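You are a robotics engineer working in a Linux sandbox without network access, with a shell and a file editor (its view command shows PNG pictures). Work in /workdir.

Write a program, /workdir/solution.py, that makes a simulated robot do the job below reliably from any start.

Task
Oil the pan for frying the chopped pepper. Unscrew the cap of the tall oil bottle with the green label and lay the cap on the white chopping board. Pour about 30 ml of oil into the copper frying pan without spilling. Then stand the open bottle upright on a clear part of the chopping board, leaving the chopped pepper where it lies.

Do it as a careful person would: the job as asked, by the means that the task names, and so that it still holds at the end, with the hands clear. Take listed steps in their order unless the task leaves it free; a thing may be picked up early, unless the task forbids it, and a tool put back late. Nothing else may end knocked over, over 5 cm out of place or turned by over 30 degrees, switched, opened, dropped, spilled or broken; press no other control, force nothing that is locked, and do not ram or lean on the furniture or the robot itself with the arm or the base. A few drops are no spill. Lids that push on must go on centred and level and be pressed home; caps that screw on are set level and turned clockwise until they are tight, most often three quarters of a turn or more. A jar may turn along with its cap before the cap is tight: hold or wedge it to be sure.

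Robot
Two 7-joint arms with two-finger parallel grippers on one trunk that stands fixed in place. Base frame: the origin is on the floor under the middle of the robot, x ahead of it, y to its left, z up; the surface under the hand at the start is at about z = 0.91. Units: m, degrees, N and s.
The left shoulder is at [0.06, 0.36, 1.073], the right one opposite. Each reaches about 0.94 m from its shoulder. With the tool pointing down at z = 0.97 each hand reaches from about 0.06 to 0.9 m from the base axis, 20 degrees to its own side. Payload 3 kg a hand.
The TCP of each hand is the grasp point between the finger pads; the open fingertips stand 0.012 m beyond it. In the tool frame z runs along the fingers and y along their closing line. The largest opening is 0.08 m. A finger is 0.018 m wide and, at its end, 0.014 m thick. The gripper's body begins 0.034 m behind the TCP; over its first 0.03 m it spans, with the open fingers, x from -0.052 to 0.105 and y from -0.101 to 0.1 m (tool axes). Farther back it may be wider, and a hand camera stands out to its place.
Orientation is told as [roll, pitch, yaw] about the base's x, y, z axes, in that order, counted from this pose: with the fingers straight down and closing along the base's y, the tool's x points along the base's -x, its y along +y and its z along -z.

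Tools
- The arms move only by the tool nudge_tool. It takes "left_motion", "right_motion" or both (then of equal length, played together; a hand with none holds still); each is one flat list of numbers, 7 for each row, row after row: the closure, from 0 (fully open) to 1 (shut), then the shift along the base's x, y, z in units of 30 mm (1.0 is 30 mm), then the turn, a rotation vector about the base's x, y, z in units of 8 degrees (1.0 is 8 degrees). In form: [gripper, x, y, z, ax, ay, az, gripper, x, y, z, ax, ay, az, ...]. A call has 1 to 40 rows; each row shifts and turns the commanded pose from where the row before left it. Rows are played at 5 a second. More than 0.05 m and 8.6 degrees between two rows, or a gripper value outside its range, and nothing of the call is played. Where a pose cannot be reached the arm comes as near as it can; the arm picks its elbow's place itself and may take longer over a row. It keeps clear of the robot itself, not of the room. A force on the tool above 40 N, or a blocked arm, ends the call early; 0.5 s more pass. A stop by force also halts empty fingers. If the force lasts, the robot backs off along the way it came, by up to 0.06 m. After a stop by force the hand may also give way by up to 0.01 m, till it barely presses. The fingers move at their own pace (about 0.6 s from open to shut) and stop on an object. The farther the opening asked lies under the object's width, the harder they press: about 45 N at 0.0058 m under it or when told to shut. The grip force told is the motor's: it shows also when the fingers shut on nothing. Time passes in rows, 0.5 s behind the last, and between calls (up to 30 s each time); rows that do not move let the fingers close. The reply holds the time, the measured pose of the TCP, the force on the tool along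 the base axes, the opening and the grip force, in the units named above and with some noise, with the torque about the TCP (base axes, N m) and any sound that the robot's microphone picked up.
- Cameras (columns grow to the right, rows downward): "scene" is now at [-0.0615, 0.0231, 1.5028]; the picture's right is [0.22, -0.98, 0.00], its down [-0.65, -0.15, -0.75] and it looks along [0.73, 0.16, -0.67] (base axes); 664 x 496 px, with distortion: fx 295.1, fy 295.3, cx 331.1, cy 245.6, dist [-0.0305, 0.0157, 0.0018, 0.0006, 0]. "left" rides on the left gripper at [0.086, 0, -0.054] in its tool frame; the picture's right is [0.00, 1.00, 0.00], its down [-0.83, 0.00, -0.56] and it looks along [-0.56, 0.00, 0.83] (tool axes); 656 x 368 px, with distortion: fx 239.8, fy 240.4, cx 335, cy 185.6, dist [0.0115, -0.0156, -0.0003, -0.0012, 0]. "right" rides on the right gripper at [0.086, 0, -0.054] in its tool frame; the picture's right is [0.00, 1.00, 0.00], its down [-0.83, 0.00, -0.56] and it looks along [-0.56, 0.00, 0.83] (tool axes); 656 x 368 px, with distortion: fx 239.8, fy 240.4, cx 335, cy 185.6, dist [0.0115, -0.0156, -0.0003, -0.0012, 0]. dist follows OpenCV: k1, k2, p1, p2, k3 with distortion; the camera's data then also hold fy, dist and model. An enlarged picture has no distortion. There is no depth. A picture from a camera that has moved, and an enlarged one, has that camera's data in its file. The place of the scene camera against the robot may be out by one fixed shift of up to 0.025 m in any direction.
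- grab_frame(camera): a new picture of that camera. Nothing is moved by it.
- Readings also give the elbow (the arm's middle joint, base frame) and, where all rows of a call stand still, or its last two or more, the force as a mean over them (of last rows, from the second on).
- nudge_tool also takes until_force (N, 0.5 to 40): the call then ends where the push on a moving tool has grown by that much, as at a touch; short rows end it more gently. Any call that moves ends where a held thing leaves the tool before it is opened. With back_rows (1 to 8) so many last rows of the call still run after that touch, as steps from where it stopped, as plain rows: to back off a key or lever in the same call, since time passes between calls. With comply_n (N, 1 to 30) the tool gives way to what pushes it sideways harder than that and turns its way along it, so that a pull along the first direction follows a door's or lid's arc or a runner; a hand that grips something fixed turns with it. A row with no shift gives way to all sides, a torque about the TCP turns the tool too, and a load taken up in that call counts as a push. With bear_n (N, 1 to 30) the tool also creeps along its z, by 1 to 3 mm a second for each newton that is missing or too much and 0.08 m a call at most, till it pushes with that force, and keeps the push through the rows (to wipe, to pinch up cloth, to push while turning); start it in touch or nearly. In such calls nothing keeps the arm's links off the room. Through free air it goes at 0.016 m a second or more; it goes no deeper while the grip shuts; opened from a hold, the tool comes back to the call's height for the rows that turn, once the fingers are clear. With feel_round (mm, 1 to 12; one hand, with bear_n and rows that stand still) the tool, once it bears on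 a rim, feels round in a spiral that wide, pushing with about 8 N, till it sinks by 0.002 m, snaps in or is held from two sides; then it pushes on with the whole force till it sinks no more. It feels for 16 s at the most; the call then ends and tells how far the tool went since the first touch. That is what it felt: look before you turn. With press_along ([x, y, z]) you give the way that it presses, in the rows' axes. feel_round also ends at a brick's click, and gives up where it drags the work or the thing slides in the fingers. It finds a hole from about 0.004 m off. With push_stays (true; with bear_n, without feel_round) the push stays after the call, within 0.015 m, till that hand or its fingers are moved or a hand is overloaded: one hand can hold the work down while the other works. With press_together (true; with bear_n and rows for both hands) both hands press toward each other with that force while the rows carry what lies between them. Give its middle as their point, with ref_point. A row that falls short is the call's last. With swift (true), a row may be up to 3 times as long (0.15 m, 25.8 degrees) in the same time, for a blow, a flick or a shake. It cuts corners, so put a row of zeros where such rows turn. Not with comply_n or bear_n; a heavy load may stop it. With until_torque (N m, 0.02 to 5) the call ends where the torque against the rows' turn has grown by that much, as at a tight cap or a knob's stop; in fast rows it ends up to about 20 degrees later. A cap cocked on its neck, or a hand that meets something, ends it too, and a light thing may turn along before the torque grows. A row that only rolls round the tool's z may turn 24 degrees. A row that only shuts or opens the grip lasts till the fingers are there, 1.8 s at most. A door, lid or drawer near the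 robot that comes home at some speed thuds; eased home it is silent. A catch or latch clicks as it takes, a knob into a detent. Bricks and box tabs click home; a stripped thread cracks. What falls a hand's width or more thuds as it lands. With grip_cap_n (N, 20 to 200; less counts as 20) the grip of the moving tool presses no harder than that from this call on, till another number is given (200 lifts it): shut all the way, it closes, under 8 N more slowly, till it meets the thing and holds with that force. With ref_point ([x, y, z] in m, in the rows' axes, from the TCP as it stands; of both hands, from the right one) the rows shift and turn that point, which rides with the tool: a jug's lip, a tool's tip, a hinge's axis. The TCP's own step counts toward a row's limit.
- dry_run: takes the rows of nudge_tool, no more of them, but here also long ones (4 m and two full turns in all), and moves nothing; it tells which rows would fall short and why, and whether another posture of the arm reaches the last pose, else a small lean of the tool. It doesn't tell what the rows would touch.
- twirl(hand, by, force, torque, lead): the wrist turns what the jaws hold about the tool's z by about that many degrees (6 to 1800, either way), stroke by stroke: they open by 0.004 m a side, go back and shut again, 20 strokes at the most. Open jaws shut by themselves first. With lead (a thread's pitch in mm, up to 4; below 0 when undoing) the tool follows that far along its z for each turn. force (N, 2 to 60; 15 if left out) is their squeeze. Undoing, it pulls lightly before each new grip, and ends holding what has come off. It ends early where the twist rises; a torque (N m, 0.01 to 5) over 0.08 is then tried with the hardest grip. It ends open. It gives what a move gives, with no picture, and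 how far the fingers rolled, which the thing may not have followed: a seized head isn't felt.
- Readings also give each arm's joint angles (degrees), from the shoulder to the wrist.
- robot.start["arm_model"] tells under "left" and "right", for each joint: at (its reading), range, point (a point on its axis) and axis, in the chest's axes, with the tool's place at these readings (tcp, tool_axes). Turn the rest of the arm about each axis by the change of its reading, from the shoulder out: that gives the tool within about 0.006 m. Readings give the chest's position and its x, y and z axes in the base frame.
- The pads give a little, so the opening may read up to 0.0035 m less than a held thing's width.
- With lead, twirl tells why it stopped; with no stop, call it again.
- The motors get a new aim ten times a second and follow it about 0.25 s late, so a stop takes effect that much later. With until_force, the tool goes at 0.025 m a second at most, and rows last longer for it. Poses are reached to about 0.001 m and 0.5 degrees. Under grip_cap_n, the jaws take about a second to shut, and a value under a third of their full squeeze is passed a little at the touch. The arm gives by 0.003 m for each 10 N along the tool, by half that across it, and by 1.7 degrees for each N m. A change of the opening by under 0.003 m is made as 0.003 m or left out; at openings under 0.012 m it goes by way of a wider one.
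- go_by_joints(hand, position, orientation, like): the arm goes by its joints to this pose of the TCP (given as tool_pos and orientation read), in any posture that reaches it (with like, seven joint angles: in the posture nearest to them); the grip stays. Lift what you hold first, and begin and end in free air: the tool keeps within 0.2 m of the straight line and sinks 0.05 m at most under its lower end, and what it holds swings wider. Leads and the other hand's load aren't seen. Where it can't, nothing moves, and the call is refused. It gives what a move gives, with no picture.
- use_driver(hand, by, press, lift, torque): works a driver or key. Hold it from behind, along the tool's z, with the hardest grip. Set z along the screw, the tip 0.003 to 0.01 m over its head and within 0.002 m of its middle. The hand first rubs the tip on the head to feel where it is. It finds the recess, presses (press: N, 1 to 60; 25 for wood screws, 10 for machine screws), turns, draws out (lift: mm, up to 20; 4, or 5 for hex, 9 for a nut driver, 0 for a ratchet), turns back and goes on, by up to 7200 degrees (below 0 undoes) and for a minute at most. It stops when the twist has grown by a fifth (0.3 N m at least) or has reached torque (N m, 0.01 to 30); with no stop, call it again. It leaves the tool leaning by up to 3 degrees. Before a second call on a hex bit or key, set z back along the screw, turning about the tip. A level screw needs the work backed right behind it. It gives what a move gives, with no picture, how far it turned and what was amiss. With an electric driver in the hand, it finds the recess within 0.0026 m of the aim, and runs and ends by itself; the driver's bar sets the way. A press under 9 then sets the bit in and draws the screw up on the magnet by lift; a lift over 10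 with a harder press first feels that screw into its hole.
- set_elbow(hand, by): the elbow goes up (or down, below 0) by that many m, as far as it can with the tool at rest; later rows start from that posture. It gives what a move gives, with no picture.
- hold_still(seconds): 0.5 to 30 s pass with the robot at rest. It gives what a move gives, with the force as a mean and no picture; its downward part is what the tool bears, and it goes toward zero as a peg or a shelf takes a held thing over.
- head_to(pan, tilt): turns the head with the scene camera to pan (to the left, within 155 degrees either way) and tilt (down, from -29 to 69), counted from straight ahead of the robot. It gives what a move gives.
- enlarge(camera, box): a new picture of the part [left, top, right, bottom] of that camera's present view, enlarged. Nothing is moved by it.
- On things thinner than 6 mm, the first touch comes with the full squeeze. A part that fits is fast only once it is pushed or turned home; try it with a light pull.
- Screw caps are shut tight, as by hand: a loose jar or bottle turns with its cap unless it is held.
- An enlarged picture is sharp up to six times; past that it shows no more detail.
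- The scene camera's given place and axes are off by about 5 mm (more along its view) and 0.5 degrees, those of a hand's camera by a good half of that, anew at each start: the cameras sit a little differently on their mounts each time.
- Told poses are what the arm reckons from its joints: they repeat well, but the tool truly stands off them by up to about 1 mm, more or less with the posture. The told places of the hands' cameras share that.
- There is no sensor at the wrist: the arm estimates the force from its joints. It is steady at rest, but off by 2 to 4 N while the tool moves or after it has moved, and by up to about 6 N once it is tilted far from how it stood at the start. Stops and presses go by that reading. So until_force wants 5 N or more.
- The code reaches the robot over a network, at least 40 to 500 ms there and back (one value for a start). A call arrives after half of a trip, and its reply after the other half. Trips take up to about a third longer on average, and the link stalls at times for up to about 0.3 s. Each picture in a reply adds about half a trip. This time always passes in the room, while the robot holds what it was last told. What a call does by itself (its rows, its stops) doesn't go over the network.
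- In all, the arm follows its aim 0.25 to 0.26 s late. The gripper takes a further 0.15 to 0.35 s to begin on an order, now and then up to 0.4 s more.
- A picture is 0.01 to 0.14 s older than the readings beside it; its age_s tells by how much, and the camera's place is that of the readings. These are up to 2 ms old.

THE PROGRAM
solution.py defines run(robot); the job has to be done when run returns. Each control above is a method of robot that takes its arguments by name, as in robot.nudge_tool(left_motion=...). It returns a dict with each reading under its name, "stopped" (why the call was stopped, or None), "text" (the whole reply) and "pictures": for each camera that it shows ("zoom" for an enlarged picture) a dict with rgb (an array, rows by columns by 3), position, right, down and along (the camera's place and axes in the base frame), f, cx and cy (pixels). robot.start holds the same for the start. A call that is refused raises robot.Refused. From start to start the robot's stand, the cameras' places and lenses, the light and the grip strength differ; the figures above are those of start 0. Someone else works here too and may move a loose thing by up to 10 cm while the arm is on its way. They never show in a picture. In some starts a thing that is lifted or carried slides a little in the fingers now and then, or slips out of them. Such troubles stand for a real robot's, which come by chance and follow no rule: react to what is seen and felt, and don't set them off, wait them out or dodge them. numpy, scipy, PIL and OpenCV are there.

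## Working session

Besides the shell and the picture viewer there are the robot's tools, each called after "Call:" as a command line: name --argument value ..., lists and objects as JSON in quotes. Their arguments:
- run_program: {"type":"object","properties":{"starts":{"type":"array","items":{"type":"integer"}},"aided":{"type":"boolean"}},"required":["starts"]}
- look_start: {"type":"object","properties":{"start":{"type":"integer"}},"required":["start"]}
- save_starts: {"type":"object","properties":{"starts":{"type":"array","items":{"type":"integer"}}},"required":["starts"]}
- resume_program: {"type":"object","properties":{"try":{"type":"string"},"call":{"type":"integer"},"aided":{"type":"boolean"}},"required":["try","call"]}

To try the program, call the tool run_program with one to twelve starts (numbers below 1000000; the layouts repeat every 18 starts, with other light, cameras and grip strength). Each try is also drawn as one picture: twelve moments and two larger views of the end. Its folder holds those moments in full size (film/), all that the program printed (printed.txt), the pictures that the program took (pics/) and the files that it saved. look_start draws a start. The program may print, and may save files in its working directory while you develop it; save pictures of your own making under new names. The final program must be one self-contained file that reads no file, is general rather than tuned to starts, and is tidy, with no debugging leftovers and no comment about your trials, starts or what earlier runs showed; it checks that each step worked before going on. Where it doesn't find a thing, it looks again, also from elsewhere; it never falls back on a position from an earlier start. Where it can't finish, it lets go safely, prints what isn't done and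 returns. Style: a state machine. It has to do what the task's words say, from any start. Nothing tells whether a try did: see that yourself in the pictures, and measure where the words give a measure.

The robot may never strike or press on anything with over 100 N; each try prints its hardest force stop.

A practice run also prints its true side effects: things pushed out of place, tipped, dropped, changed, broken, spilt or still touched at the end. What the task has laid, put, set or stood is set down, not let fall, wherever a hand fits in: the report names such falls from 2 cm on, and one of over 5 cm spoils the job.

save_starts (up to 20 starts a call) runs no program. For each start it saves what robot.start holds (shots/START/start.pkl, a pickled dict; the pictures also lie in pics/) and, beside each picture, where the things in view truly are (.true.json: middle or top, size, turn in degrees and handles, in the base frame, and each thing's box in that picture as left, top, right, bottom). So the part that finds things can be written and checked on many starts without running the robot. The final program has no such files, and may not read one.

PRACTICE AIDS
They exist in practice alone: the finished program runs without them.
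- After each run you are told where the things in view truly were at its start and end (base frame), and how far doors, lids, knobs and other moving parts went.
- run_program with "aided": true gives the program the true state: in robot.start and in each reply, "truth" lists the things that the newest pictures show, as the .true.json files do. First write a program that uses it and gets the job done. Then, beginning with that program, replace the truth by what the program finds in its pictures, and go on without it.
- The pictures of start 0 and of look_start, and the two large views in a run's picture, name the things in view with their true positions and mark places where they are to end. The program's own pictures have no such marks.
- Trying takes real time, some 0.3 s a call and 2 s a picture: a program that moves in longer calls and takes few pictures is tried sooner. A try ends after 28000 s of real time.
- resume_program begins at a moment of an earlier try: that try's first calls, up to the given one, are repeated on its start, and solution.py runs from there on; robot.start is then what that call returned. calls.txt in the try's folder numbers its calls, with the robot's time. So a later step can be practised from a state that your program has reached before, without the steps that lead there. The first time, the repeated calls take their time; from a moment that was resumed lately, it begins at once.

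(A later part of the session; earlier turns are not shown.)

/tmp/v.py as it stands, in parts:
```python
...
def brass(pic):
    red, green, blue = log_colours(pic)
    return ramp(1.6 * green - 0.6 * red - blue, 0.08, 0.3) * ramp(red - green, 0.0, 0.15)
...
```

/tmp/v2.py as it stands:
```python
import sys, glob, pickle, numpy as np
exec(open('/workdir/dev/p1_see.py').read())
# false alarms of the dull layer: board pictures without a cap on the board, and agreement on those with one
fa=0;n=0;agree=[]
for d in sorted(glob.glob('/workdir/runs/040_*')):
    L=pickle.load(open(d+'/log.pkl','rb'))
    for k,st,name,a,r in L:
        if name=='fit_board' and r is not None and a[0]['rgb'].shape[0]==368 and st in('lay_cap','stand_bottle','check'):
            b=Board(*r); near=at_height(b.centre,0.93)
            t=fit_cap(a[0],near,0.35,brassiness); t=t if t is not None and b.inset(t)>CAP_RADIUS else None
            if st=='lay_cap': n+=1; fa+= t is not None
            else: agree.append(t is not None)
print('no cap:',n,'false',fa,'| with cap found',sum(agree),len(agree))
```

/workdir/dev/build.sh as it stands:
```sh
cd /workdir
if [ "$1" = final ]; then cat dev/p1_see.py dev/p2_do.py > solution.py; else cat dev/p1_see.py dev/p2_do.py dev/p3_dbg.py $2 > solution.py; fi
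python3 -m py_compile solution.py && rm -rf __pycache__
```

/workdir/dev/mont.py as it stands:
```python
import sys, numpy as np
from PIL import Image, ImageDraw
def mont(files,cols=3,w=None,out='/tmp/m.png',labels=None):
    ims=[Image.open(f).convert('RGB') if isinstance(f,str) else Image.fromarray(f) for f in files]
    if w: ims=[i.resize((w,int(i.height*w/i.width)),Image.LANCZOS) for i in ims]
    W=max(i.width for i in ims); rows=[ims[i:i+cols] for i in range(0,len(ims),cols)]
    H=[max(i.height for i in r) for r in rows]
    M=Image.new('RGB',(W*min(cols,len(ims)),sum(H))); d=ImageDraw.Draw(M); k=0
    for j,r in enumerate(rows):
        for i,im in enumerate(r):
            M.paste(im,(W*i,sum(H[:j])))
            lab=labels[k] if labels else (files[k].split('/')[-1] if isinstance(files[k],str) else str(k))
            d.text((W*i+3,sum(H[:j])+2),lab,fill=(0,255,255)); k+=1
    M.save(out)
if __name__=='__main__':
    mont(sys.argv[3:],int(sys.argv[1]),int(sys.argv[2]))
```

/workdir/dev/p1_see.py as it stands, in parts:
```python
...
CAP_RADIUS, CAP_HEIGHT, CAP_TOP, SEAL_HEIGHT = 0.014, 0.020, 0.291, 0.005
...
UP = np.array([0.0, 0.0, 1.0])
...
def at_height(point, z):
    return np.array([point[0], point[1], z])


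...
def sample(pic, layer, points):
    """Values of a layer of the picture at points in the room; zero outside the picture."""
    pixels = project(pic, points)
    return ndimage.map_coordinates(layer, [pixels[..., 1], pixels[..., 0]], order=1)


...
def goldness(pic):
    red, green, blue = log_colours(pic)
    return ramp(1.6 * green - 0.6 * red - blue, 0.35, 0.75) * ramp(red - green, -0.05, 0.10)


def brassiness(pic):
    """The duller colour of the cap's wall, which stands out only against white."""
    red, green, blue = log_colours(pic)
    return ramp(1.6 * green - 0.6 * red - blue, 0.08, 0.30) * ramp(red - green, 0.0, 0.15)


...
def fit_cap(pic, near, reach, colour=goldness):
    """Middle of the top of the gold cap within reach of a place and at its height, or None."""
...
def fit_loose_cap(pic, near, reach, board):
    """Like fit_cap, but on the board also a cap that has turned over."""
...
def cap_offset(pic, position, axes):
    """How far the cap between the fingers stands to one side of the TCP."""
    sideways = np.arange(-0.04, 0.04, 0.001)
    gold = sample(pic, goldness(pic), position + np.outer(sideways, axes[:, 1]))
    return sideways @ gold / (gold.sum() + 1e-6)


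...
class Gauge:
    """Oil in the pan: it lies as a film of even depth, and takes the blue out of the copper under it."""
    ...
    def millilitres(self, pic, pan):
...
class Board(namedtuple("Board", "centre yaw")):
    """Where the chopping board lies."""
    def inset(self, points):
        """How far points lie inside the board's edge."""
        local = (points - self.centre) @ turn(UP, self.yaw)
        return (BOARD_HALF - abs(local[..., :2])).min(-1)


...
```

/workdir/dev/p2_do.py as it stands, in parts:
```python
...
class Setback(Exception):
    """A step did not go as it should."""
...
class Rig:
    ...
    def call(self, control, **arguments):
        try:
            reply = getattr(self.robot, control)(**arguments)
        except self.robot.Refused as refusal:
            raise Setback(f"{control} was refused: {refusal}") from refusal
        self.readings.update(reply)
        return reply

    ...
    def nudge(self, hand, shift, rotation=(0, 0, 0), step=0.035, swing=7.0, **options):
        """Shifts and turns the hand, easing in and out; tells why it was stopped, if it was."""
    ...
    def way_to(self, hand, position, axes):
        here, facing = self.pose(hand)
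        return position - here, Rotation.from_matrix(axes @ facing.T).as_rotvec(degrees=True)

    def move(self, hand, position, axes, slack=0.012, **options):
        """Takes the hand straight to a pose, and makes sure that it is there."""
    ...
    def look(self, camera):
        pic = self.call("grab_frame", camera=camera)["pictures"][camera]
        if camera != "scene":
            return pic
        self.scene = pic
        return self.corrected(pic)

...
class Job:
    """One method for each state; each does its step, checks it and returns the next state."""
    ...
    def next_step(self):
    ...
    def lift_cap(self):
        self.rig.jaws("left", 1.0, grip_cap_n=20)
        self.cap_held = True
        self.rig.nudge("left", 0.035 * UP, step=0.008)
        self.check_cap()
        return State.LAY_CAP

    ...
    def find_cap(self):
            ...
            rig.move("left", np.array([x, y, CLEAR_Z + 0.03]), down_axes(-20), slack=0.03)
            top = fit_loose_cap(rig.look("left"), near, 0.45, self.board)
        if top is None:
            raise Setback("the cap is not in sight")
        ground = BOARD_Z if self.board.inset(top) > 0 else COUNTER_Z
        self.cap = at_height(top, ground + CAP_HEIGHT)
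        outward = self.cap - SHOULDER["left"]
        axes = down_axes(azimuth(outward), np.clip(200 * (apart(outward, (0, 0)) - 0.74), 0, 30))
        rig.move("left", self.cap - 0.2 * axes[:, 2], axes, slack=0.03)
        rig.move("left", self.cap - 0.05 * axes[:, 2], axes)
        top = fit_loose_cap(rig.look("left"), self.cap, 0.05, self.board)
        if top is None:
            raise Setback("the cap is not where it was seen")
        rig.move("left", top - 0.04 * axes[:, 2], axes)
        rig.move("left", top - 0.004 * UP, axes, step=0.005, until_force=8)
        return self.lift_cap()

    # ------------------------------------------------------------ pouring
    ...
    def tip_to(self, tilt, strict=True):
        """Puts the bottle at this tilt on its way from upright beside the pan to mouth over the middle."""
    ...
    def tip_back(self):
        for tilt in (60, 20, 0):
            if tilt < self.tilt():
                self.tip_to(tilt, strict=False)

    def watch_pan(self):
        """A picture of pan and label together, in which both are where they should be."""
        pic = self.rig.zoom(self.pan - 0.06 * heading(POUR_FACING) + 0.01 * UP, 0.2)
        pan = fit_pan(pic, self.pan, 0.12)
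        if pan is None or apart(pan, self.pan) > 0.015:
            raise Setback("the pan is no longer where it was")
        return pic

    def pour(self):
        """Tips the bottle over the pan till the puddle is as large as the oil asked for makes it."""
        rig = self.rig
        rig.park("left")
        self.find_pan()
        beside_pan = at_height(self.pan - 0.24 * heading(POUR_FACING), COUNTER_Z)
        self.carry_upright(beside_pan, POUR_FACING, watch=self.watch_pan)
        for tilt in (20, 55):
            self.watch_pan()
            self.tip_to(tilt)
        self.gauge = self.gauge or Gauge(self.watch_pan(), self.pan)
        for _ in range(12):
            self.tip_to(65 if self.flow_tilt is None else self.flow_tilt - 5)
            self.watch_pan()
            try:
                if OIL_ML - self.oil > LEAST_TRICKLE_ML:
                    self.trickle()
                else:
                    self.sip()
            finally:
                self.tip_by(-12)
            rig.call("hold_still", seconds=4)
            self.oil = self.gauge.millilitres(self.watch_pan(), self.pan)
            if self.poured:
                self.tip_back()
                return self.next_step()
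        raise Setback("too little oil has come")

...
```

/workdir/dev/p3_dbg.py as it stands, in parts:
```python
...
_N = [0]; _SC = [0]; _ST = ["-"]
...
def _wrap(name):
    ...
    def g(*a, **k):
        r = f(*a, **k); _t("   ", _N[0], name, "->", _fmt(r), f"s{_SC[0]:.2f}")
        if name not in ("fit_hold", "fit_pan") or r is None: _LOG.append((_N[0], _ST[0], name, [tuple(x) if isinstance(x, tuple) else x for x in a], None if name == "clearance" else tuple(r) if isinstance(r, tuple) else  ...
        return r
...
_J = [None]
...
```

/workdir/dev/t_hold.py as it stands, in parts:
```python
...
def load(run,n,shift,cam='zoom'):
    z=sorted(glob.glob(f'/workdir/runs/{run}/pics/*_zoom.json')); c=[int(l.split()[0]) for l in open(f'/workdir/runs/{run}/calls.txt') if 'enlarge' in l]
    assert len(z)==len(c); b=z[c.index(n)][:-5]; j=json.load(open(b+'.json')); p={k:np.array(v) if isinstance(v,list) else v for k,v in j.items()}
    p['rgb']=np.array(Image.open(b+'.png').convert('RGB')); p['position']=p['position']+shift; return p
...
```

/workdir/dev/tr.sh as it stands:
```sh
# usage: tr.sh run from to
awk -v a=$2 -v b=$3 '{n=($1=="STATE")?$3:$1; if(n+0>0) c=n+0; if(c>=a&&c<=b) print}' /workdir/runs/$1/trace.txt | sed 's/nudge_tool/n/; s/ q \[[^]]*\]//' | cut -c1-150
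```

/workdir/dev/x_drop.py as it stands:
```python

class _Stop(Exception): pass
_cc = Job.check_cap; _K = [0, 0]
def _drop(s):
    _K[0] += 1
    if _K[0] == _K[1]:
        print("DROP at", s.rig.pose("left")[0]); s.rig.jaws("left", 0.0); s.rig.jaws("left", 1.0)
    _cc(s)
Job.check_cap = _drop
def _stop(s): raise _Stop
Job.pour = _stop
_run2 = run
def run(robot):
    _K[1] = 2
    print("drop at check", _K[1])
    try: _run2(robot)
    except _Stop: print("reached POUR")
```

```bash
cd /workdir; sed -i 's/\[tuple(x) if isinstance(x, tuple) else x for x in a\]/[tuple(x) if isinstance(x, tuple) else None if callable(x) else x for x in a]/' dev/p3_dbg.py; sh dev/tr.sh 042_start3 52 107 | grep -av "fit_board\|fit_hold\|clearance" | cut -c1-110; echo; sh dev/tr.sh 042_start2 52 66 | grep -av "fit_board\|fit_hold" | cut -c1-110; ls runs/042_start3/pics/*left.png | tr '\n' ' ' | sed 's/runs.042_start3.pics.//g' | cut -c1-400;  ls runs/042_start2/pics/*left.png | tr '\n' ' ' | sed 's/runs.042_start2.pics.//g' | cut -c1-300
```

```text
STATE find_cap 52
53 n 105.8 l [0.6353, 0.0751, 1.2702] [0.1, -10.0, -24.9] F [-0.8, 0.0, -0.6] w 0.0797 
54 n 106.6 l [0.6255, 0.0726, 1.2697] [0.1, -10.0, -24.9] F [-0.5, 1.0, -1.0] w 0.0797 
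    56 fit_cap -> None s0.78
    56 fit_cap -> [0.688 0.117 0.93 ] s0.56
57 n 109.5 l [0.6872, 0.1169, 1.1391] [-0.2, 0.0, -21.3] F [-0.9, 0.0, -0.2] w 0.0797 
58 n 111.7 l [0.6883, 0.117, 0.989] [-0.2, 0.0, -21.3] F [-0.8, 0.9, 0.2] w 0.0797 
    59 fit_cap -> None s0.68
    59 fit_cap -> [0.692 0.117 0.939] s0.62
60 n 112.7 l [0.6921, 0.1171, 0.9795] [0.2, 0.2, -20.8] F [-0.9, 0.5, 0.7] w 0.0797 
61 n 115.7 l [0.6922, 0.117, 0.9348] [-0.2, 0.0, -21.2] F [-0.2, 0.2, 0.7] w 0.0797 
62 n 120.1 l [0.6922, 0.1171, 0.935] [0.0, -0.2, -21.3] F [-0.8, -0.2, 0.1] w 0.0182 
63 n 122.3 l [0.6915, 0.1169, 0.9695] [0.0, -0.2, -21.3] F [-0.5, 0.3, -2.1] w 0.0182 
STATE lay_cap 63
64 n 124.8 l [0.6919, 0.1173, 1.0901] [0.0, -0.2, -21.3] F [-0.8, -0.6, -1.3] w 0.0182 
65 n 127.2 l [0.6907, 0.1171, 1.2692] [0.0, -0.1, -21.3] F [-0.7, 0.5, 0.2] w 0.0182 
66 n 129.0 l [0.625, 0.0724, 1.2707] [-0.1, -10.1, -25.2] F [0.0, 0.7, -1.3] w 0.0182 
68 n 131.7 l [0.6863, 0.0904, 1.1353] [0.1, -9.8, -23.0] F [-0.5, -0.7, 0.7] w 0.0182 
69 n 133.7 l [0.7046, 0.0827, 1.0176] [-0.1, -10.3, -23.4] F [0.0, 0.2, 0.6] w 0.0182 
71 n 136.1 l [0.7211, 0.0754, 0.9546] [0.3, -10.0, -23.5] F [-0.6, 1.2, 0.3] w 0.0182 
72 n 138.8 l [0.7208, 0.075, 0.936] [0.3, -10.0, -23.5] F [-1.3, -0.4, 0.3] w 0.0182 stopped in row 10 (left h
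    73 cap_offset -> 0.012 s0.78
74 n 140.6 l [0.721, 0.0751, 0.9359] [0.3, -10.0, -23.5] F [-1.1, -0.1, 0.0] w 0.0598 
    75 cap_offset -> 0.003 s0.78
76 n 144.2 l [0.7212, 0.0749, 0.9359] [0.3, -9.9, -23.4] F [-1.3, 0.6, -0.3] w 0.0182 
77 n 145.2 l [0.7212, 0.0748, 0.9358] [0.4, -10.0, -23.4] F [-2.1, 1.0, 3.2] w 0.0182 
78 n 146.8 l [0.7216, 0.0749, 0.9342] [0.0, -9.8, -23.3] F [0.0, 0.8, -1.2] w 0.0598 
    79 cap_offset -> 0.000 s0.78
80 n 151.2 l [0.7207, 0.0751, 0.9339] [0.0, -9.8, -23.3] F [-1.6, 0.8, -1.2] w 0.0 
81 n 152.2 l [0.7209, 0.0749, 0.9329] [0.0, -9.8, -23.3] F [-1.3, 0.2, 2.3] w 0.0 
82 n 153.8 l [0.7208, 0.075, 0.9329] [0.0, -9.7, -23.3] F [-1.9, 0.6, 2.9] w 0.0598 
    83 cap_offset -> 0.000 s0.78
84 n 158.0 l [0.7205, 0.0746, 0.9328] [0.1, -9.9, -23.3] F [0.1, 1.3, 1.8] w 0.0 
85 n 159.0 l [0.7205, 0.0746, 0.9328] [0.1, -9.9, -23.3] F [-1.0, 1.7, 4.7] w 0.0 
86 n 161.2 l [0.7202, 0.0749, 0.9329] [0.0, -9.8, -23.3] F [-0.7, -0.8, -0.9] w 0.0598 
    87 cap_offset -> 0.000 s0.78
88 n 165.4 l [0.7206, 0.0747, 0.933] [0.1, -10.0, -23.3] F [-1.7, -0.5, -0.5] w 0.0 
89 n 166.6 l [0.7207, 0.0746, 0.9329] [0.1, -9.9, -23.3] F [-1.7, 0.1, 0.6] w 0.0 stopped in row 2 (left hand)
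90 n 168.4 l [0.721, 0.0751, 0.9327] [0.0, -9.9, -23.3] F [-1.2, 0.7, -0.8] w 0.0605 
91 n 170.4 l [0.7081, 0.0802, 1.011] [0.0, -9.9, -23.3] F [-1.5, -0.4, -0.4] w 0.0605 
    92 fit_cap -> [0.637 0.069 0.939] s0.73
SETBACK the cap is not seen on the board
STATE recover 92
93 hold_still 172.2 r [0.4924, -0.129, 1.0252] [-101.8, 89.8, 169.5] F [1.1, -1.0, -4.5] w 0.0614 
STATE find_cap 94
95 n 174.1 l [0.7083, 0.0802, 1.0121] [0.1, -9.9, -23.3] F [-1.3, 0.6, -1.0] w 0.08 
96 n 176.5 l [0.6927, 0.087, 1.13] [0.1, -9.9, -23.3] F [-0.5, -0.5, -1.2] w 0.08 
97 n 178.7 l [0.6837, 0.0901, 1.2699] [0.0, -9.9, -23.3] F [-0.4, 0.6, -1.4] w 0.08 
98 n 179.7 l [0.6251, 0.0723, 1.2696] [0.2, -10.1, -25.1] F [0.7, 0.2, -0.2] w 0.08 
    100 fit_cap -> None s0.78
    100 fit_cap -> None s0.40
    100 fit_cap -> None s0.44
101 n 183.9 l [0.4497, 0.1013, 1.3004] [-0.3, -0.2, -19.9] F [-0.5, 0.3, -0.3] w 0.08 
    102 fit_cap -> [0.637 0.066 0.93 ] s0.66
103 n 186.9 l [0.6378, 0.065, 1.1306] [0.3, 0.6, -26.8] F [-2.1, -0.8, -0.6] w 0.08 
104 n 189.2 l [0.6357, 0.0657, 0.9796] [-0.2, -0.2, -27.3] F [-2.1, 0.2, 0.2] w 0.08 
    105 fit_cap -> [0.639 0.066 0.93 ] s0.81
106 n 190.2 l [0.6385, 0.0658, 0.9699] [-0.2, -0.1, -27.3] F [0.5, -0.6, -0.3] w 0.08 
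107 n 193.2 l [0.6393, 0.0651, 0.9313] [0.2, 0.1, -26.8] F [-0.9, 0.0, 0.6] w 0.08 stopped in row 12 (left han
SETBACK the left hand was stopped: stopped in row 12 (left hand): the force on the tool changed by as much as 
STATE recover 107

52 n 107.4 l [0.6795, 0.0794, 1.2701] [-0.3, -10.0, -24.8] F [0.4, 0.4, -0.4] w 0.0 
SETBACK the cap is not in the left hand
STATE recover 52
53 hold_still 109.0 r [0.5245, -0.0979, 1.0261] [139.8, 89.5, 51.5] F [0.5, -3.5, -6.0] w 0.0616 
STATE find_cap 54
55 n 111.1 l [0.6788, 0.0792, 1.2701] [-0.3, -10.1, -24.8] F [-0.1, 0.9, -0.6] w 0.0793 
56 n 111.9 l [0.6747, 0.0698, 1.2699] [0.2, -9.8, -24.8] F [0.2, 1.9, 0.0] w 0.0793 
    58 fit_cap -> None s0.78
    58 fit_cap -> None s0.36
    58 fit_cap -> None s0.46
59 n 115.8 l [0.4501, 0.0996, 1.3003] [0.1, -0.1, -20.1] F [0.2, 0.0, -0.2] w 0.0793 
    60 fit_cap -> None s0.37
    60 fit_cap -> None s0.44
61 n 119.8 l [0.35, -0.0504, 1.3001] [0.2, 0.0, -20.1] F [-0.7, 1.3, 1.1] w 0.0793 
    62 fit_cap -> [0.824 0.328 0.93 ] s0.66
63 n 124.8 l [0.8058, 0.328, 1.129] [-0.3, -4.6, -2.4] F [0.4, 0.3, 0.2] w 0.0793 
64 n 127.0 l [0.8195, 0.3281, 0.9797] [-0.1, -5.1, -2.5] F [-0.2, 0.7, 0.5] w 0.0793 
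    65 fit_cap -> None s0.66
    65 fit_cap -> None s0.34
SETBACK the cap is not where it was seen
STATE recover 65
66 hold_still 128.8 r [0.5245, -0.0979, 1.0261] [139.7, 89.5, 51.5] F [1.0, -3.9, -6.1] w 0.0616 
000_left.png 044_left.png 047_left.png 057_left.png 066_left.png 071_left.png 082_left.png 085_left.png 089_left.png 091_left.png 096_left.png 101_left.png 106_left.png 112_left.png 120_left.png 123_left.png 126_left.png 137_left.png 140_left.png 143_left.png 154_left.png 157_left.png 160_left.png 170_left.png 174_left.png 177_left.png 187_left.png 190_left.png 193_left.png 203_left.png 206_left.p
000_left.png 046_left.png 048_left.png 059_left.png 068_left.png 072_left.png 074_left.png 078_left.png 086_left.png 090_left.png 092_left.png 095_left.png 097_left.png 103_left.png 107_left.png 109_left.png 113_left.png 121_left.png 124_left.png 127_left.png 129_left.png 132_left.png 137_left.png 1
```

```bash
cd /workdir; python3 dev/mont.py 2 560 runs/042_start2/pics/059_left.png runs/042_start2/pics/074_left.png runs/042_start3/pics/071_left.png runs/042_start3/pics/082_left.png; cat > /tmp/v3.py <<'EOF'
import sys, glob, pickle, numpy as np
exec(open('/workdir/dev/p1_see.py').read())
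for d in sorted(glob.glob('/workdir/runs/04[01]_*'))+sorted(glob.glob('/workdir/runs/03*')):
    try: L=pickle.load(open(d+'/log.pkl','rb'))
    except Exception: continue
    o=[]
    for k,st,name,a,r in L:
        if name=='cap_offset':
            g=goldness; goldness=brassiness; b=cap_offset(*a); goldness=g; o.append(f"{r*1e3:.0f}/{b*1e3:.0f}")
    if o: print(' '.join(o),end=' | ')
EOF
python3 /tmp/v3.py
```

```text
-1/-1 -1/-1 | -4/-4 -4/-3 | 2/2 2/1 | -1/-0 -0/-0 | 1/1 1/1 | 1/1 1/1 | -1/-1 -1/-1 | 2/2 3/2 | -1/-1 -1/-1 | 0/-0 -4/-1 | -0/-0 0/-0 | -0/0 -0/1 | -0/-1 -1/-1 | -1/0 12/13 -1/-1 | 4/4 4/4 | -3/-2 -2/-3 | -6/-4 -4/-4 | -1/0 -0/-0 | -4/-2 -3/-2 | -1/-1 -1/-0 | 2/3 2/2 | 2/2 2/2 | 1/2 1/2 | -2/-1 -1/-2 | 2/2 1/2 | -0/-0 0/1 | 2/3 2/2 | 1/1 0/1 | 1/2 2/2 | -0/1 -0/-0 | 1/2 2/2 | -4/-4 -3/-3 | -1/0 -1/-0 | 
```

View /tmp/m.png

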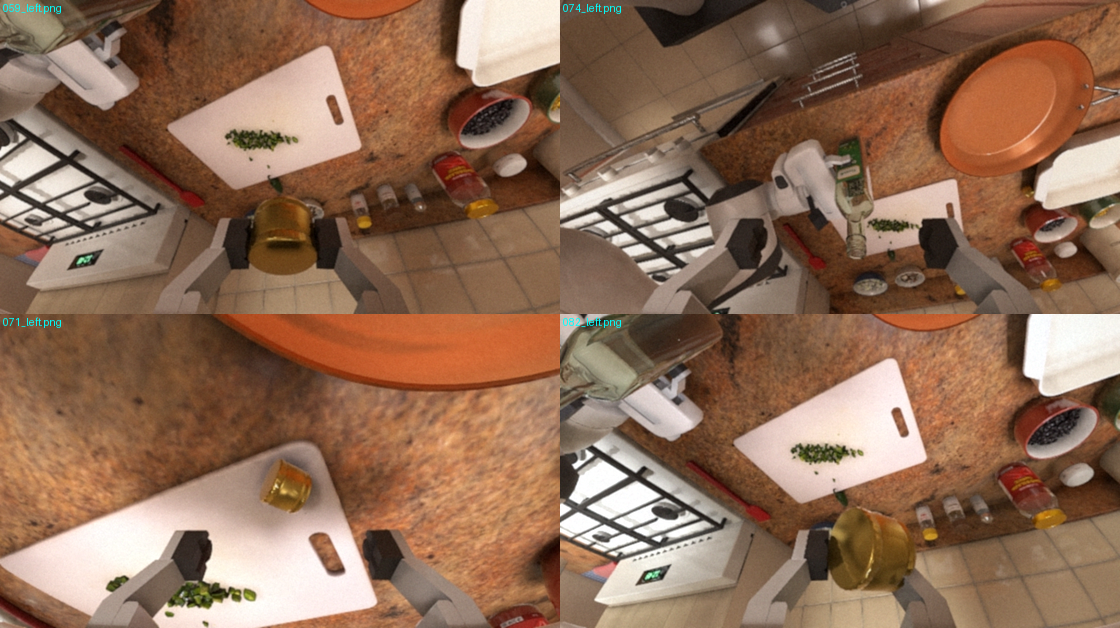

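```bash
cd /workdir; python3 - <<'EOF'
p='dev/p1_see.py'; s=open(p).read()
def rep(a,b):
    global s
    assert s.count(a)==1,(s.count(a),a)
    s=s.replace(a,b)
rep('''    gold = sample(pic, goldness(pic), position + np.outer(sideways, axes[:, 1]))
    return sideways @ gold / (gold.sum() + 1e-6)''','''    brass = sample(pic, brassiness(pic), position + np.outer(sideways, axes[:, 1]))
    return sideways @ brass / (brass.sum() + 1e-6)''')
open(p,'w').write(s)
p='dev/p2_do.py'; s=open(p).read()
rep('''        rig.move("left", self.cap - 0.2 * axes[:, 2], axes, slack=0.03)
        rig.move("left", self.cap - 0.05 * axes[:, 2], axes)
        top = fit_loose_cap(rig.look("left"), self.cap, 0.05, self.board)
        if top is None:
            raise Setback("the cap is not where it was seen")
        rig.move("left", top - 0.04 * axes[:, 2], axes)
        rig.move("left", top - 0.004 * UP, axes, step=0.005, until_force=8)
        return self.lift_cap()
''','''        for height in (0.2, 0.05):
            rig.move("left", self.cap - height * axes[:, 2], axes, slack=0.02)
            top = fit_loose_cap(rig.look("left"), self.cap, 0.05, self.board)
            if top is None:
                raise Setback("the cap is not where it was seen")
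            self.cap = top
        rig.move("left", top - 0.04 * axes[:, 2], axes)
        if rig.nudge("left", *rig.way_to("left", top - 0.004 * UP, axes), step=0.005, until_force=8):
            rig.nudge("left", 0.001 * UP)
        return self.lift_cap()
''')
open(p,'w').write(s)
EOF
cat >> /tmp/v2.py <<'EOF'
_c=climb
def climb(*a):
    r=_c(*a); S.append(r); return r
S=[]
for d in sorted(glob.glob('/workdir/runs/04[01]_*')):
    L=pickle.load(open(d+'/log.pkl','rb'))
    for k,st,name,a,r in L:
        if name=='fit_board' and r is not None and a[0]['rgb'].shape[0]==368 and st in('lay_cap',):
            b=Board(*r); near=at_height(b.centre,0.93)
            t=fit_cap(a[0],near,0.35,brassiness)
            if t is not None and b.inset(t)>CAP_RADIUS: print(d[-11:],k,(t-b.centre).round(3),S[-1][0].round(3),round(S[-1][1],2))
EOF
python3 /tmp/v2.py
```

```text
no cap: 14 false 1 | with cap found 39 39
040_start39 101 [-0.089  0.124  0.011] [0.719 0.073 0.014 0.015] 0.84
```

```bash
cd /workdir; python3 - <<'EOF'
p='dev/p2_do.py'; s=open(p).read()
def rep(a,b):
    global s
    assert s.count(a)==1,(s.count(a),a)
    s=s.replace(a,b)
rep('''        for _ in range(12):
            self.tip_to(65''','''        for _ in range(12):
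            self.oil = self.gauge.millilitres(self.watch_pan(), self.pan)
            if self.poured:
                self.tip_back()
                return self.next_step()
            self.tip_to(65''')
rep('''            rig.call("hold_still", seconds=4)
            self.oil = self.gauge.millilitres(self.watch_pan(), self.pan)
            if self.poured:
                self.tip_back()
                return self.next_step()
''','''            rig.call("hold_still", seconds=4)
''')
open(p,'w').write(s)
EOF
cat > dev/x_inj.py <<'EOF'

_once = set()
def _first(k):
    if k in _once: return False
    _once.add(k); print("INJECT", k, _N[0]); return True
_sb = Job.search_bottle
def _f(s):
    foot, fa = _sb(s)
    return (foot + [0.05, 0.05, 0], fa) if _first("search") else (foot, fa)
Job.search_bottle = _f
_cb = Job.confirm_bottle
def _f(s, within):
    if _ST[0] == "grasp_bottle" and _first("grasp"): s.foot = s.foot + [0.03, -0.08, 0]
    return _cb(s, within)
Job.confirm_bottle = _f
_fp = Job.find_pan
def _f(s):
    _fp(s)
    if _ST[0] == "pour" and _first("pan"): s.pan = s.pan + [0.06, 0.07, 0]
    return s.pan
Job.find_pan = _f
_m2 = Gauge.millilitres
def _f(s, pic, pan):
    v = _m2(s, pic, pan)
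    if v > _CUT[0] and _first("midpour"): _J[0].pan = _J[0].pan + [0.04, 0.0, 0]; _J[0].watch_pan()
    return v
Gauge.millilitres = _f
_CUT = [0]
_run2 = run
def run(robot):
    _CUT[0] = 4 * (1 + int(abs(robot.start["left_tool_pos"][0]) * 1e4) % 4); _run2(robot)
EOF
sh dev/build.sh dev dev/x_inj.py
```

```text
(no output)
```

Call:
run_program --starts '[7,5,8,0]' --aided true

```text
start 7: the program ran to its end; ended at 369 s after 351 calls; force stops 0; side effects: none; picture: runs/043_start7/film.png
truly, at the start (base frame, m): olive oil bottle middle [0.525, -0.1, 1.054], turned -90.0 degrees; frying pan middle [0.505, 0.397, 0.953], turned -90.0 degrees; chopping board top [0.81, -0.02, 0.919], turned -88.0 degrees; lid middle [0.525, -0.1, 1.191], turned -90.0 degrees
truly, at the end (base frame, m): olive oil bottle middle [0.735, 0.034, 1.063], turned -105.0 degrees; frying pan middle [0.505, 0.397, 0.953], turned -90.0 degrees; chopping board top [0.81, -0.02, 0.919], turned -88.0 degrees; front left burner cap middle [0.5, -0.598, 0.935], turned -90.0 degrees
truly, parts that move: top drawer unit drawer slides from 0 (shut) to 475 (open) mm: 0 at the start, 0 to 0 on the way, 0 at the end
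INJECT search 4
at call 11 FIND_BOTTLE: the bottle is no longer where it was.
INJECT grasp 29
at call 30 GRASP_BOTTLE: the bottle is no longer where it was.
SOUND 72 lay_cap heard: thud
at call 72 LAY_CAP: the left hand was stopped: stopped in row 3 (left hand): the held thing left the tool; the commanded pose is now the measured one.
INJECT pan 108
at call 111 POUR: the pan is no longer where it was.
INJECT midpour 210
at call 212 POUR: the pan is no longer where it was.
Done: about 27 ml of oil are in the pan; cap and bottle are on the board.
91.7:1.1 91.7:4.8 55.1:10.6 85.9:10.6 86.4:10.6 86.9:10.6 87.4:10.6 87.9:10.6 88.4:10.6 88.8:10.6 89.4:10.6 89.9:10.6 90.3:10.6 91.0:10.8 91.5:11.3 91.5:14.9 91.5:18.7 79.5:27.2

start 5: the program ran to its end; ended at 549 s after 456 calls; force stops 0; side effects: none; picture: runs/043_start5/film.png
truly, at the start (base frame, m): olive oil bottle middle [0.575, -0.15, 1.054], turned -90.0 degrees; frying pan middle [0.555, 0.347, 0.953], turned -90.0 degrees; chopping board top [0.86, -0.07, 0.919], turned -88.0 degrees; lid middle [0.575, -0.15, 1.191], turned -90.0 degrees
truly, at the end (base frame, m): olive oil bottle middle [0.781, -0.019, 1.063], turned -106.0 degrees; frying pan middle [0.555, 0.347, 0.953], turned -90.0 degrees; chopping board top [0.86, -0.07, 0.919], turned -88.0 degrees
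truly, parts that move: top drawer unit drawer slides from 0 (shut) to 475 (open) mm: 0 at the start, 0 to 0 on the way, 0 at the end; second drawer unit drawer slides from 0 (shut) to 475 (open) mm: 0 at the start, 0 to 0 on the way, 0 at the end
INJECT search 4
at call 11 FIND_BOTTLE: the bottle is no longer where it was.
INJECT grasp 29
at call 30 GRASP_BOTTLE: the bottle is no longer where it was.
at call 61 UNSCREW_CAP: the bottle is not seen well seated in the fingers.
at call 86 UNSCREW_CAP: the bottle is not seen well seated in the fingers.
INJECT pan 149
at call 152 POUR: the pan is no longer where it was.
INJECT midpour 257
at call 259 POUR: the pan is no longer where it was.
at call 354 STAND_BOTTLE: the bottle is not seen well seated in the fingers.
at call 392 STAND_BOTTLE: the bottle is not seen well seated in the fingers.
Done: about 31 ml of oil are in the pan; cap and bottle are on the board.
91.9:0.9 91.9:4.1 91.9:7.4 91.9:10.7 55.0:16.2 86.6:16.2 86.9:16.2 87.4:16.2 88.0:16.2 88.5:16.2 88.9:16.2 89.6:16.2 90.0:16.2 90.3:16.2 91.1:16.2 91.6:16.2 92.0:16.2 92.4:17.2 92.4:19.2 92.4:23.2 80.4:31.4

start 8: the program ran to its end; ended at 417 s after 313 calls; force stops 0; side effects: none; picture: runs/043_start8/film.png
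truly, at the start (base frame, m): olive oil bottle middle [0.575, -0.15, 1.054], turned -90.0 degrees; frying pan middle [0.555, 0.347, 0.953], turned -90.0 degrees; chopping board top [0.86, -0.07, 0.919], turned -88.0 degrees; lid middle [0.575, -0.15, 1.191], turned -90.0 degrees
truly, at the end (base frame, m): olive oil bottle middle [0.779, -0.025, 1.063], turned -106.0 degrees; frying pan middle [0.555, 0.347, 0.953], turned -90.0 degrees; chopping board top [0.86, -0.07, 0.919], turned -88.0 degrees
truly, parts that move: top drawer unit drawer slides from 0 (shut) to 475 (open) mm: 0 at the start, 0 to 0 on the way, 0 at the end; second drawer unit drawer slides from 0 (shut) to 475 (open) mm: 0 at the start, 0 to 0 on the way, 0 at the end
INJECT search 4
at call 11 FIND_BOTTLE: the bottle is no longer where it was.
INJECT grasp 29
at call 30 GRASP_BOTTLE: the bottle is no longer where it was.
INJECT pan 99
at call 102 POUR: the pan is no longer where it was.
INJECT midpour 199
at call 201 POUR: the pan is no longer where it was.
Done: about 31 ml of oil are in the pan; cap and bottle are on the board.
90.4:3.3 90.3:9.0 89.8:13.9 55.1:18.7 78.0:31.3

start 0: the program ran to its end; ended at 427 s after 333 calls; force stops 0; side effects: none; picture: runs/043_start0/film.png
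truly, at the start (base frame, m): olive oil bottle middle [0.525, -0.15, 1.054], turned -90.0 degrees; frying pan middle [0.505, 0.347, 0.953], turned -90.0 degrees; chopping board top [0.81, -0.07, 0.919], turned -88.0 degrees; lid middle [0.525, -0.15, 1.191], turned -90.0 degrees
truly, at the end (base frame, m): olive oil bottle middle [0.729, -0.02, 1.063], turned -106.0 degrees; frying pan middle [0.505, 0.347, 0.953], turned -90.0 degrees; chopping board top [0.81, -0.07, 0.919], turned -88.0 degrees
truly, parts that move: top drawer unit drawer slides from 0 (shut) to 475 (open) mm: 0 at the start, 0 to 0 on the way, 0 at the end; second drawer unit drawer slides from 0 (shut) to 475 (open) mm: 0 at the start, 0 to 0 on the way, 0 at the end
INJECT search 4
at call 11 FIND_BOTTLE: the bottle is no longer where it was.
INJECT grasp 29
at call 30 GRASP_BOTTLE: the bottle is no longer where it was.
INJECT pan 97
at call 100 POUR: the pan is no longer where it was.
INJECT midpour 209
at call 211 POUR: the pan is no longer where it was.
Done: about 28 ml of oil are in the pan; cap and bottle are on the board.
91.7:0.8 91.7:4.2 91.7:8.0 91.7:11.7 91.7:15.0 91.7:18.1 54.8:24.2 79.2:26.8 79.7:27.7
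```

```bash
cd /workdir; sh dev/tr.sh 043_start7 64 88 | grep -av "fit_hold\|clearance" | cut -c1-120; sh dev/tr.sh 041_start5 88 100 | grep -av "fit_hold\|clearance\|fit_board" | cut -c1-120
```

```text
64 twirl 118.7 l [0.5211, -0.1009, 1.2044] [-0.2, -0.1, 49.8] F [0.9, 0.5, -0.5] w 0.0319 it has come off its thread and
65 n 119.9 l [0.5212, -0.1009, 1.2044] [-0.2, -0.1, 49.8] F [0.9, 0.4, -0.5] w 0.0319 
66 n 122.0 l [0.521, -0.1003, 1.2389] [-0.2, -0.1, 49.7] F [0.0, 0.3, -0.3] w 0.0319 
STATE lay_cap 66
67 n 123.0 l [0.5203, -0.1, 1.2709] [-0.3, -0.1, 49.8] F [-0.3, 0.3, 0.6] w 0.0319 
    68 fit_board -> ([0.806 0.024 0.919], 2.840) s0.27
69 n 126.7 l [0.626, 0.143, 1.2697] [0.2, -10.1, -24.8] F [0.8, 0.1, 0.5] w 0.0319 
    70 fit_board -> ([ 0.81  -0.001  0.919], 1.843) s0.68
71 n 129.2 l [0.6903, 0.1369, 1.1358] [-0.2, -10.0, -19.7] F [-0.1, -0.2, 0.7] w 0.0319 
72 n 130.9 l [0.6975, 0.1336, 1.0917] [-0.1, -9.9, -19.7] F [0.1, -0.3, 0.9] w 0.0099 stopped in row 3 (left hand): the 
SOUND heard: thud
SETBACK the left hand was stopped: stopped in row 3 (left hand): the held thing left the tool; the commanded pose is now
STATE recover 72
73 hold_still 132.5 r [0.5235, -0.1043, 1.0258] [-29.7, 89.7, -118.3] F [-1.5, -0.6, 4.6] w 0.0616 
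STATE find_cap 74
75 n 134.4 l [0.6978, 0.1337, 1.0917] [-0.1, -9.9, -19.7] F [0.4, 0.0, 0.7] w 0.0801 
76 n 136.7 l [0.6811, 0.1397, 1.2101] [-0.1, -9.9, -19.7] F [0.4, 0.3, 0.0] w 0.0801 
77 n 137.7 l [0.6823, 0.1396, 1.2689] [-0.1, -9.9, -19.7] F [0.0, 0.4, -0.6] w 0.0801 
78 n 138.8 l [0.6298, 0.119, 1.2713] [0.0, -10.0, -25.0] F [1.0, 0.2, 0.1] w 0.0801 
    79 fit_board -> ([ 0.81  -0.     0.919], 1.792) s0.70
    80 fit_cap -> None s0.70
    80 fit_cap -> [0.707 0.129 0.93 ] s0.63
81 n 141.4 l [0.7069, 0.1297, 1.1381] [0.1, -0.2, -19.6] F [1.1, 0.5, 1.1] w 0.0801 
    82 fit_cap -> [0.703 0.129 0.939] s0.77
83 n 143.9 l [0.7038, 0.129, 0.9892] [-0.2, 0.2, -19.6] F [0.6, 1.4, 0.8] w 0.0801 
    84 fit_cap -> [0.705 0.129 0.939] s0.74
85 n 144.8 l [0.7043, 0.1289, 0.9799] [0.0, -0.2, -19.6] F [0.0, 0.0, 0.7] w 0.0801 
86 n 147.8 l [0.7047, 0.129, 0.9345] [0.1, -0.2, -19.6] F [0.4, 0.6, 0.8] w 0.0801 
87 n 151.5 l [0.7045, 0.1288, 0.9344] [0.0, 0.1, -20.0] F [1.0, -0.1, -0.5] w 0.0319 
88 n 153.7 l [0.7045, 0.1287, 0.969] [0.0, 0.1, -20.0] F [0.6, 0.4, 0.8] w 0.0319 
STATE lay_cap 88
88 n 165.2 l [0.8205, 0.0015, 0.9701] [-0.1, -23.3, -24.8] F [1.3, -0.3, -1.5] w 0.0315 
STATE lay_cap 88
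89 n 167.7 l [0.7843, 0.0187, 1.0815] [-0.1, -23.3, -24.7] F [2.2, -0.2, 0.2] w 0.0318 
90 n 170.4 l [0.6749, 0.0701, 1.2706] [-0.1, -23.3, -24.8] F [1.0, -1.3, -0.2] w 0.0315 
91 n 171.7 l [0.6743, 0.0679, 1.2696] [0.2, -10.1, -25.3] F [1.0, -1.3, 0.1] w 0.0315 
93 n 174.7 l [0.7353, 0.0876, 1.1359] [-0.1, -9.9, -22.2] F [-0.8, 0.5, 1.4] w 0.0315 
94 n 176.8 l [0.7544, 0.0788, 1.0173] [0.2, -10.2, -21.8] F [-1.2, -0.3, 1.7] w 0.0315 
96 n 179.0 l [0.7649, 0.0753, 0.98] [0.1, -9.9, -21.8] F [-0.6, 0.0, -0.3] w 0.016 stopped in row 5 (left hand): the hel
SETBACK the left hand was stopped: stopped in row 5 (left hand): the held thing left the tool; the commanded pose is now
STATE recover 96
97 hold_still 180.7 r [0.525, -0.0962, 1.0253] [-89.9, 89.8, -178.7] F [0.9, 0.7, -6.8] w 0.0615 
STATE find_cap 98
99 n 183.5 l [0.7649, 0.0752, 0.9804] [0.1, -9.9, -21.8] F [-0.1, -0.8, 0.2] w 0.08 
100 n 186.1 l [0.7488, 0.0812, 1.0987] [0.1, -9.9, -21.8] F [-0.2, 0.1, -1.2] w 0.08 
```

```bash
cd /workdir; sed -i 's/^    _K\[1\] = .*/    _K[1] = 3/; s/^def _stop(s): raise _Stop/def _stop(s): s.rig.park("left"); s.rig.look("left"); s.rig.look("scene"); raise _Stop/; /print("drop at check"/d' dev/x_drop.py; sh dev/build.sh dev dev/x_drop.py
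```

```text
(no output)
```

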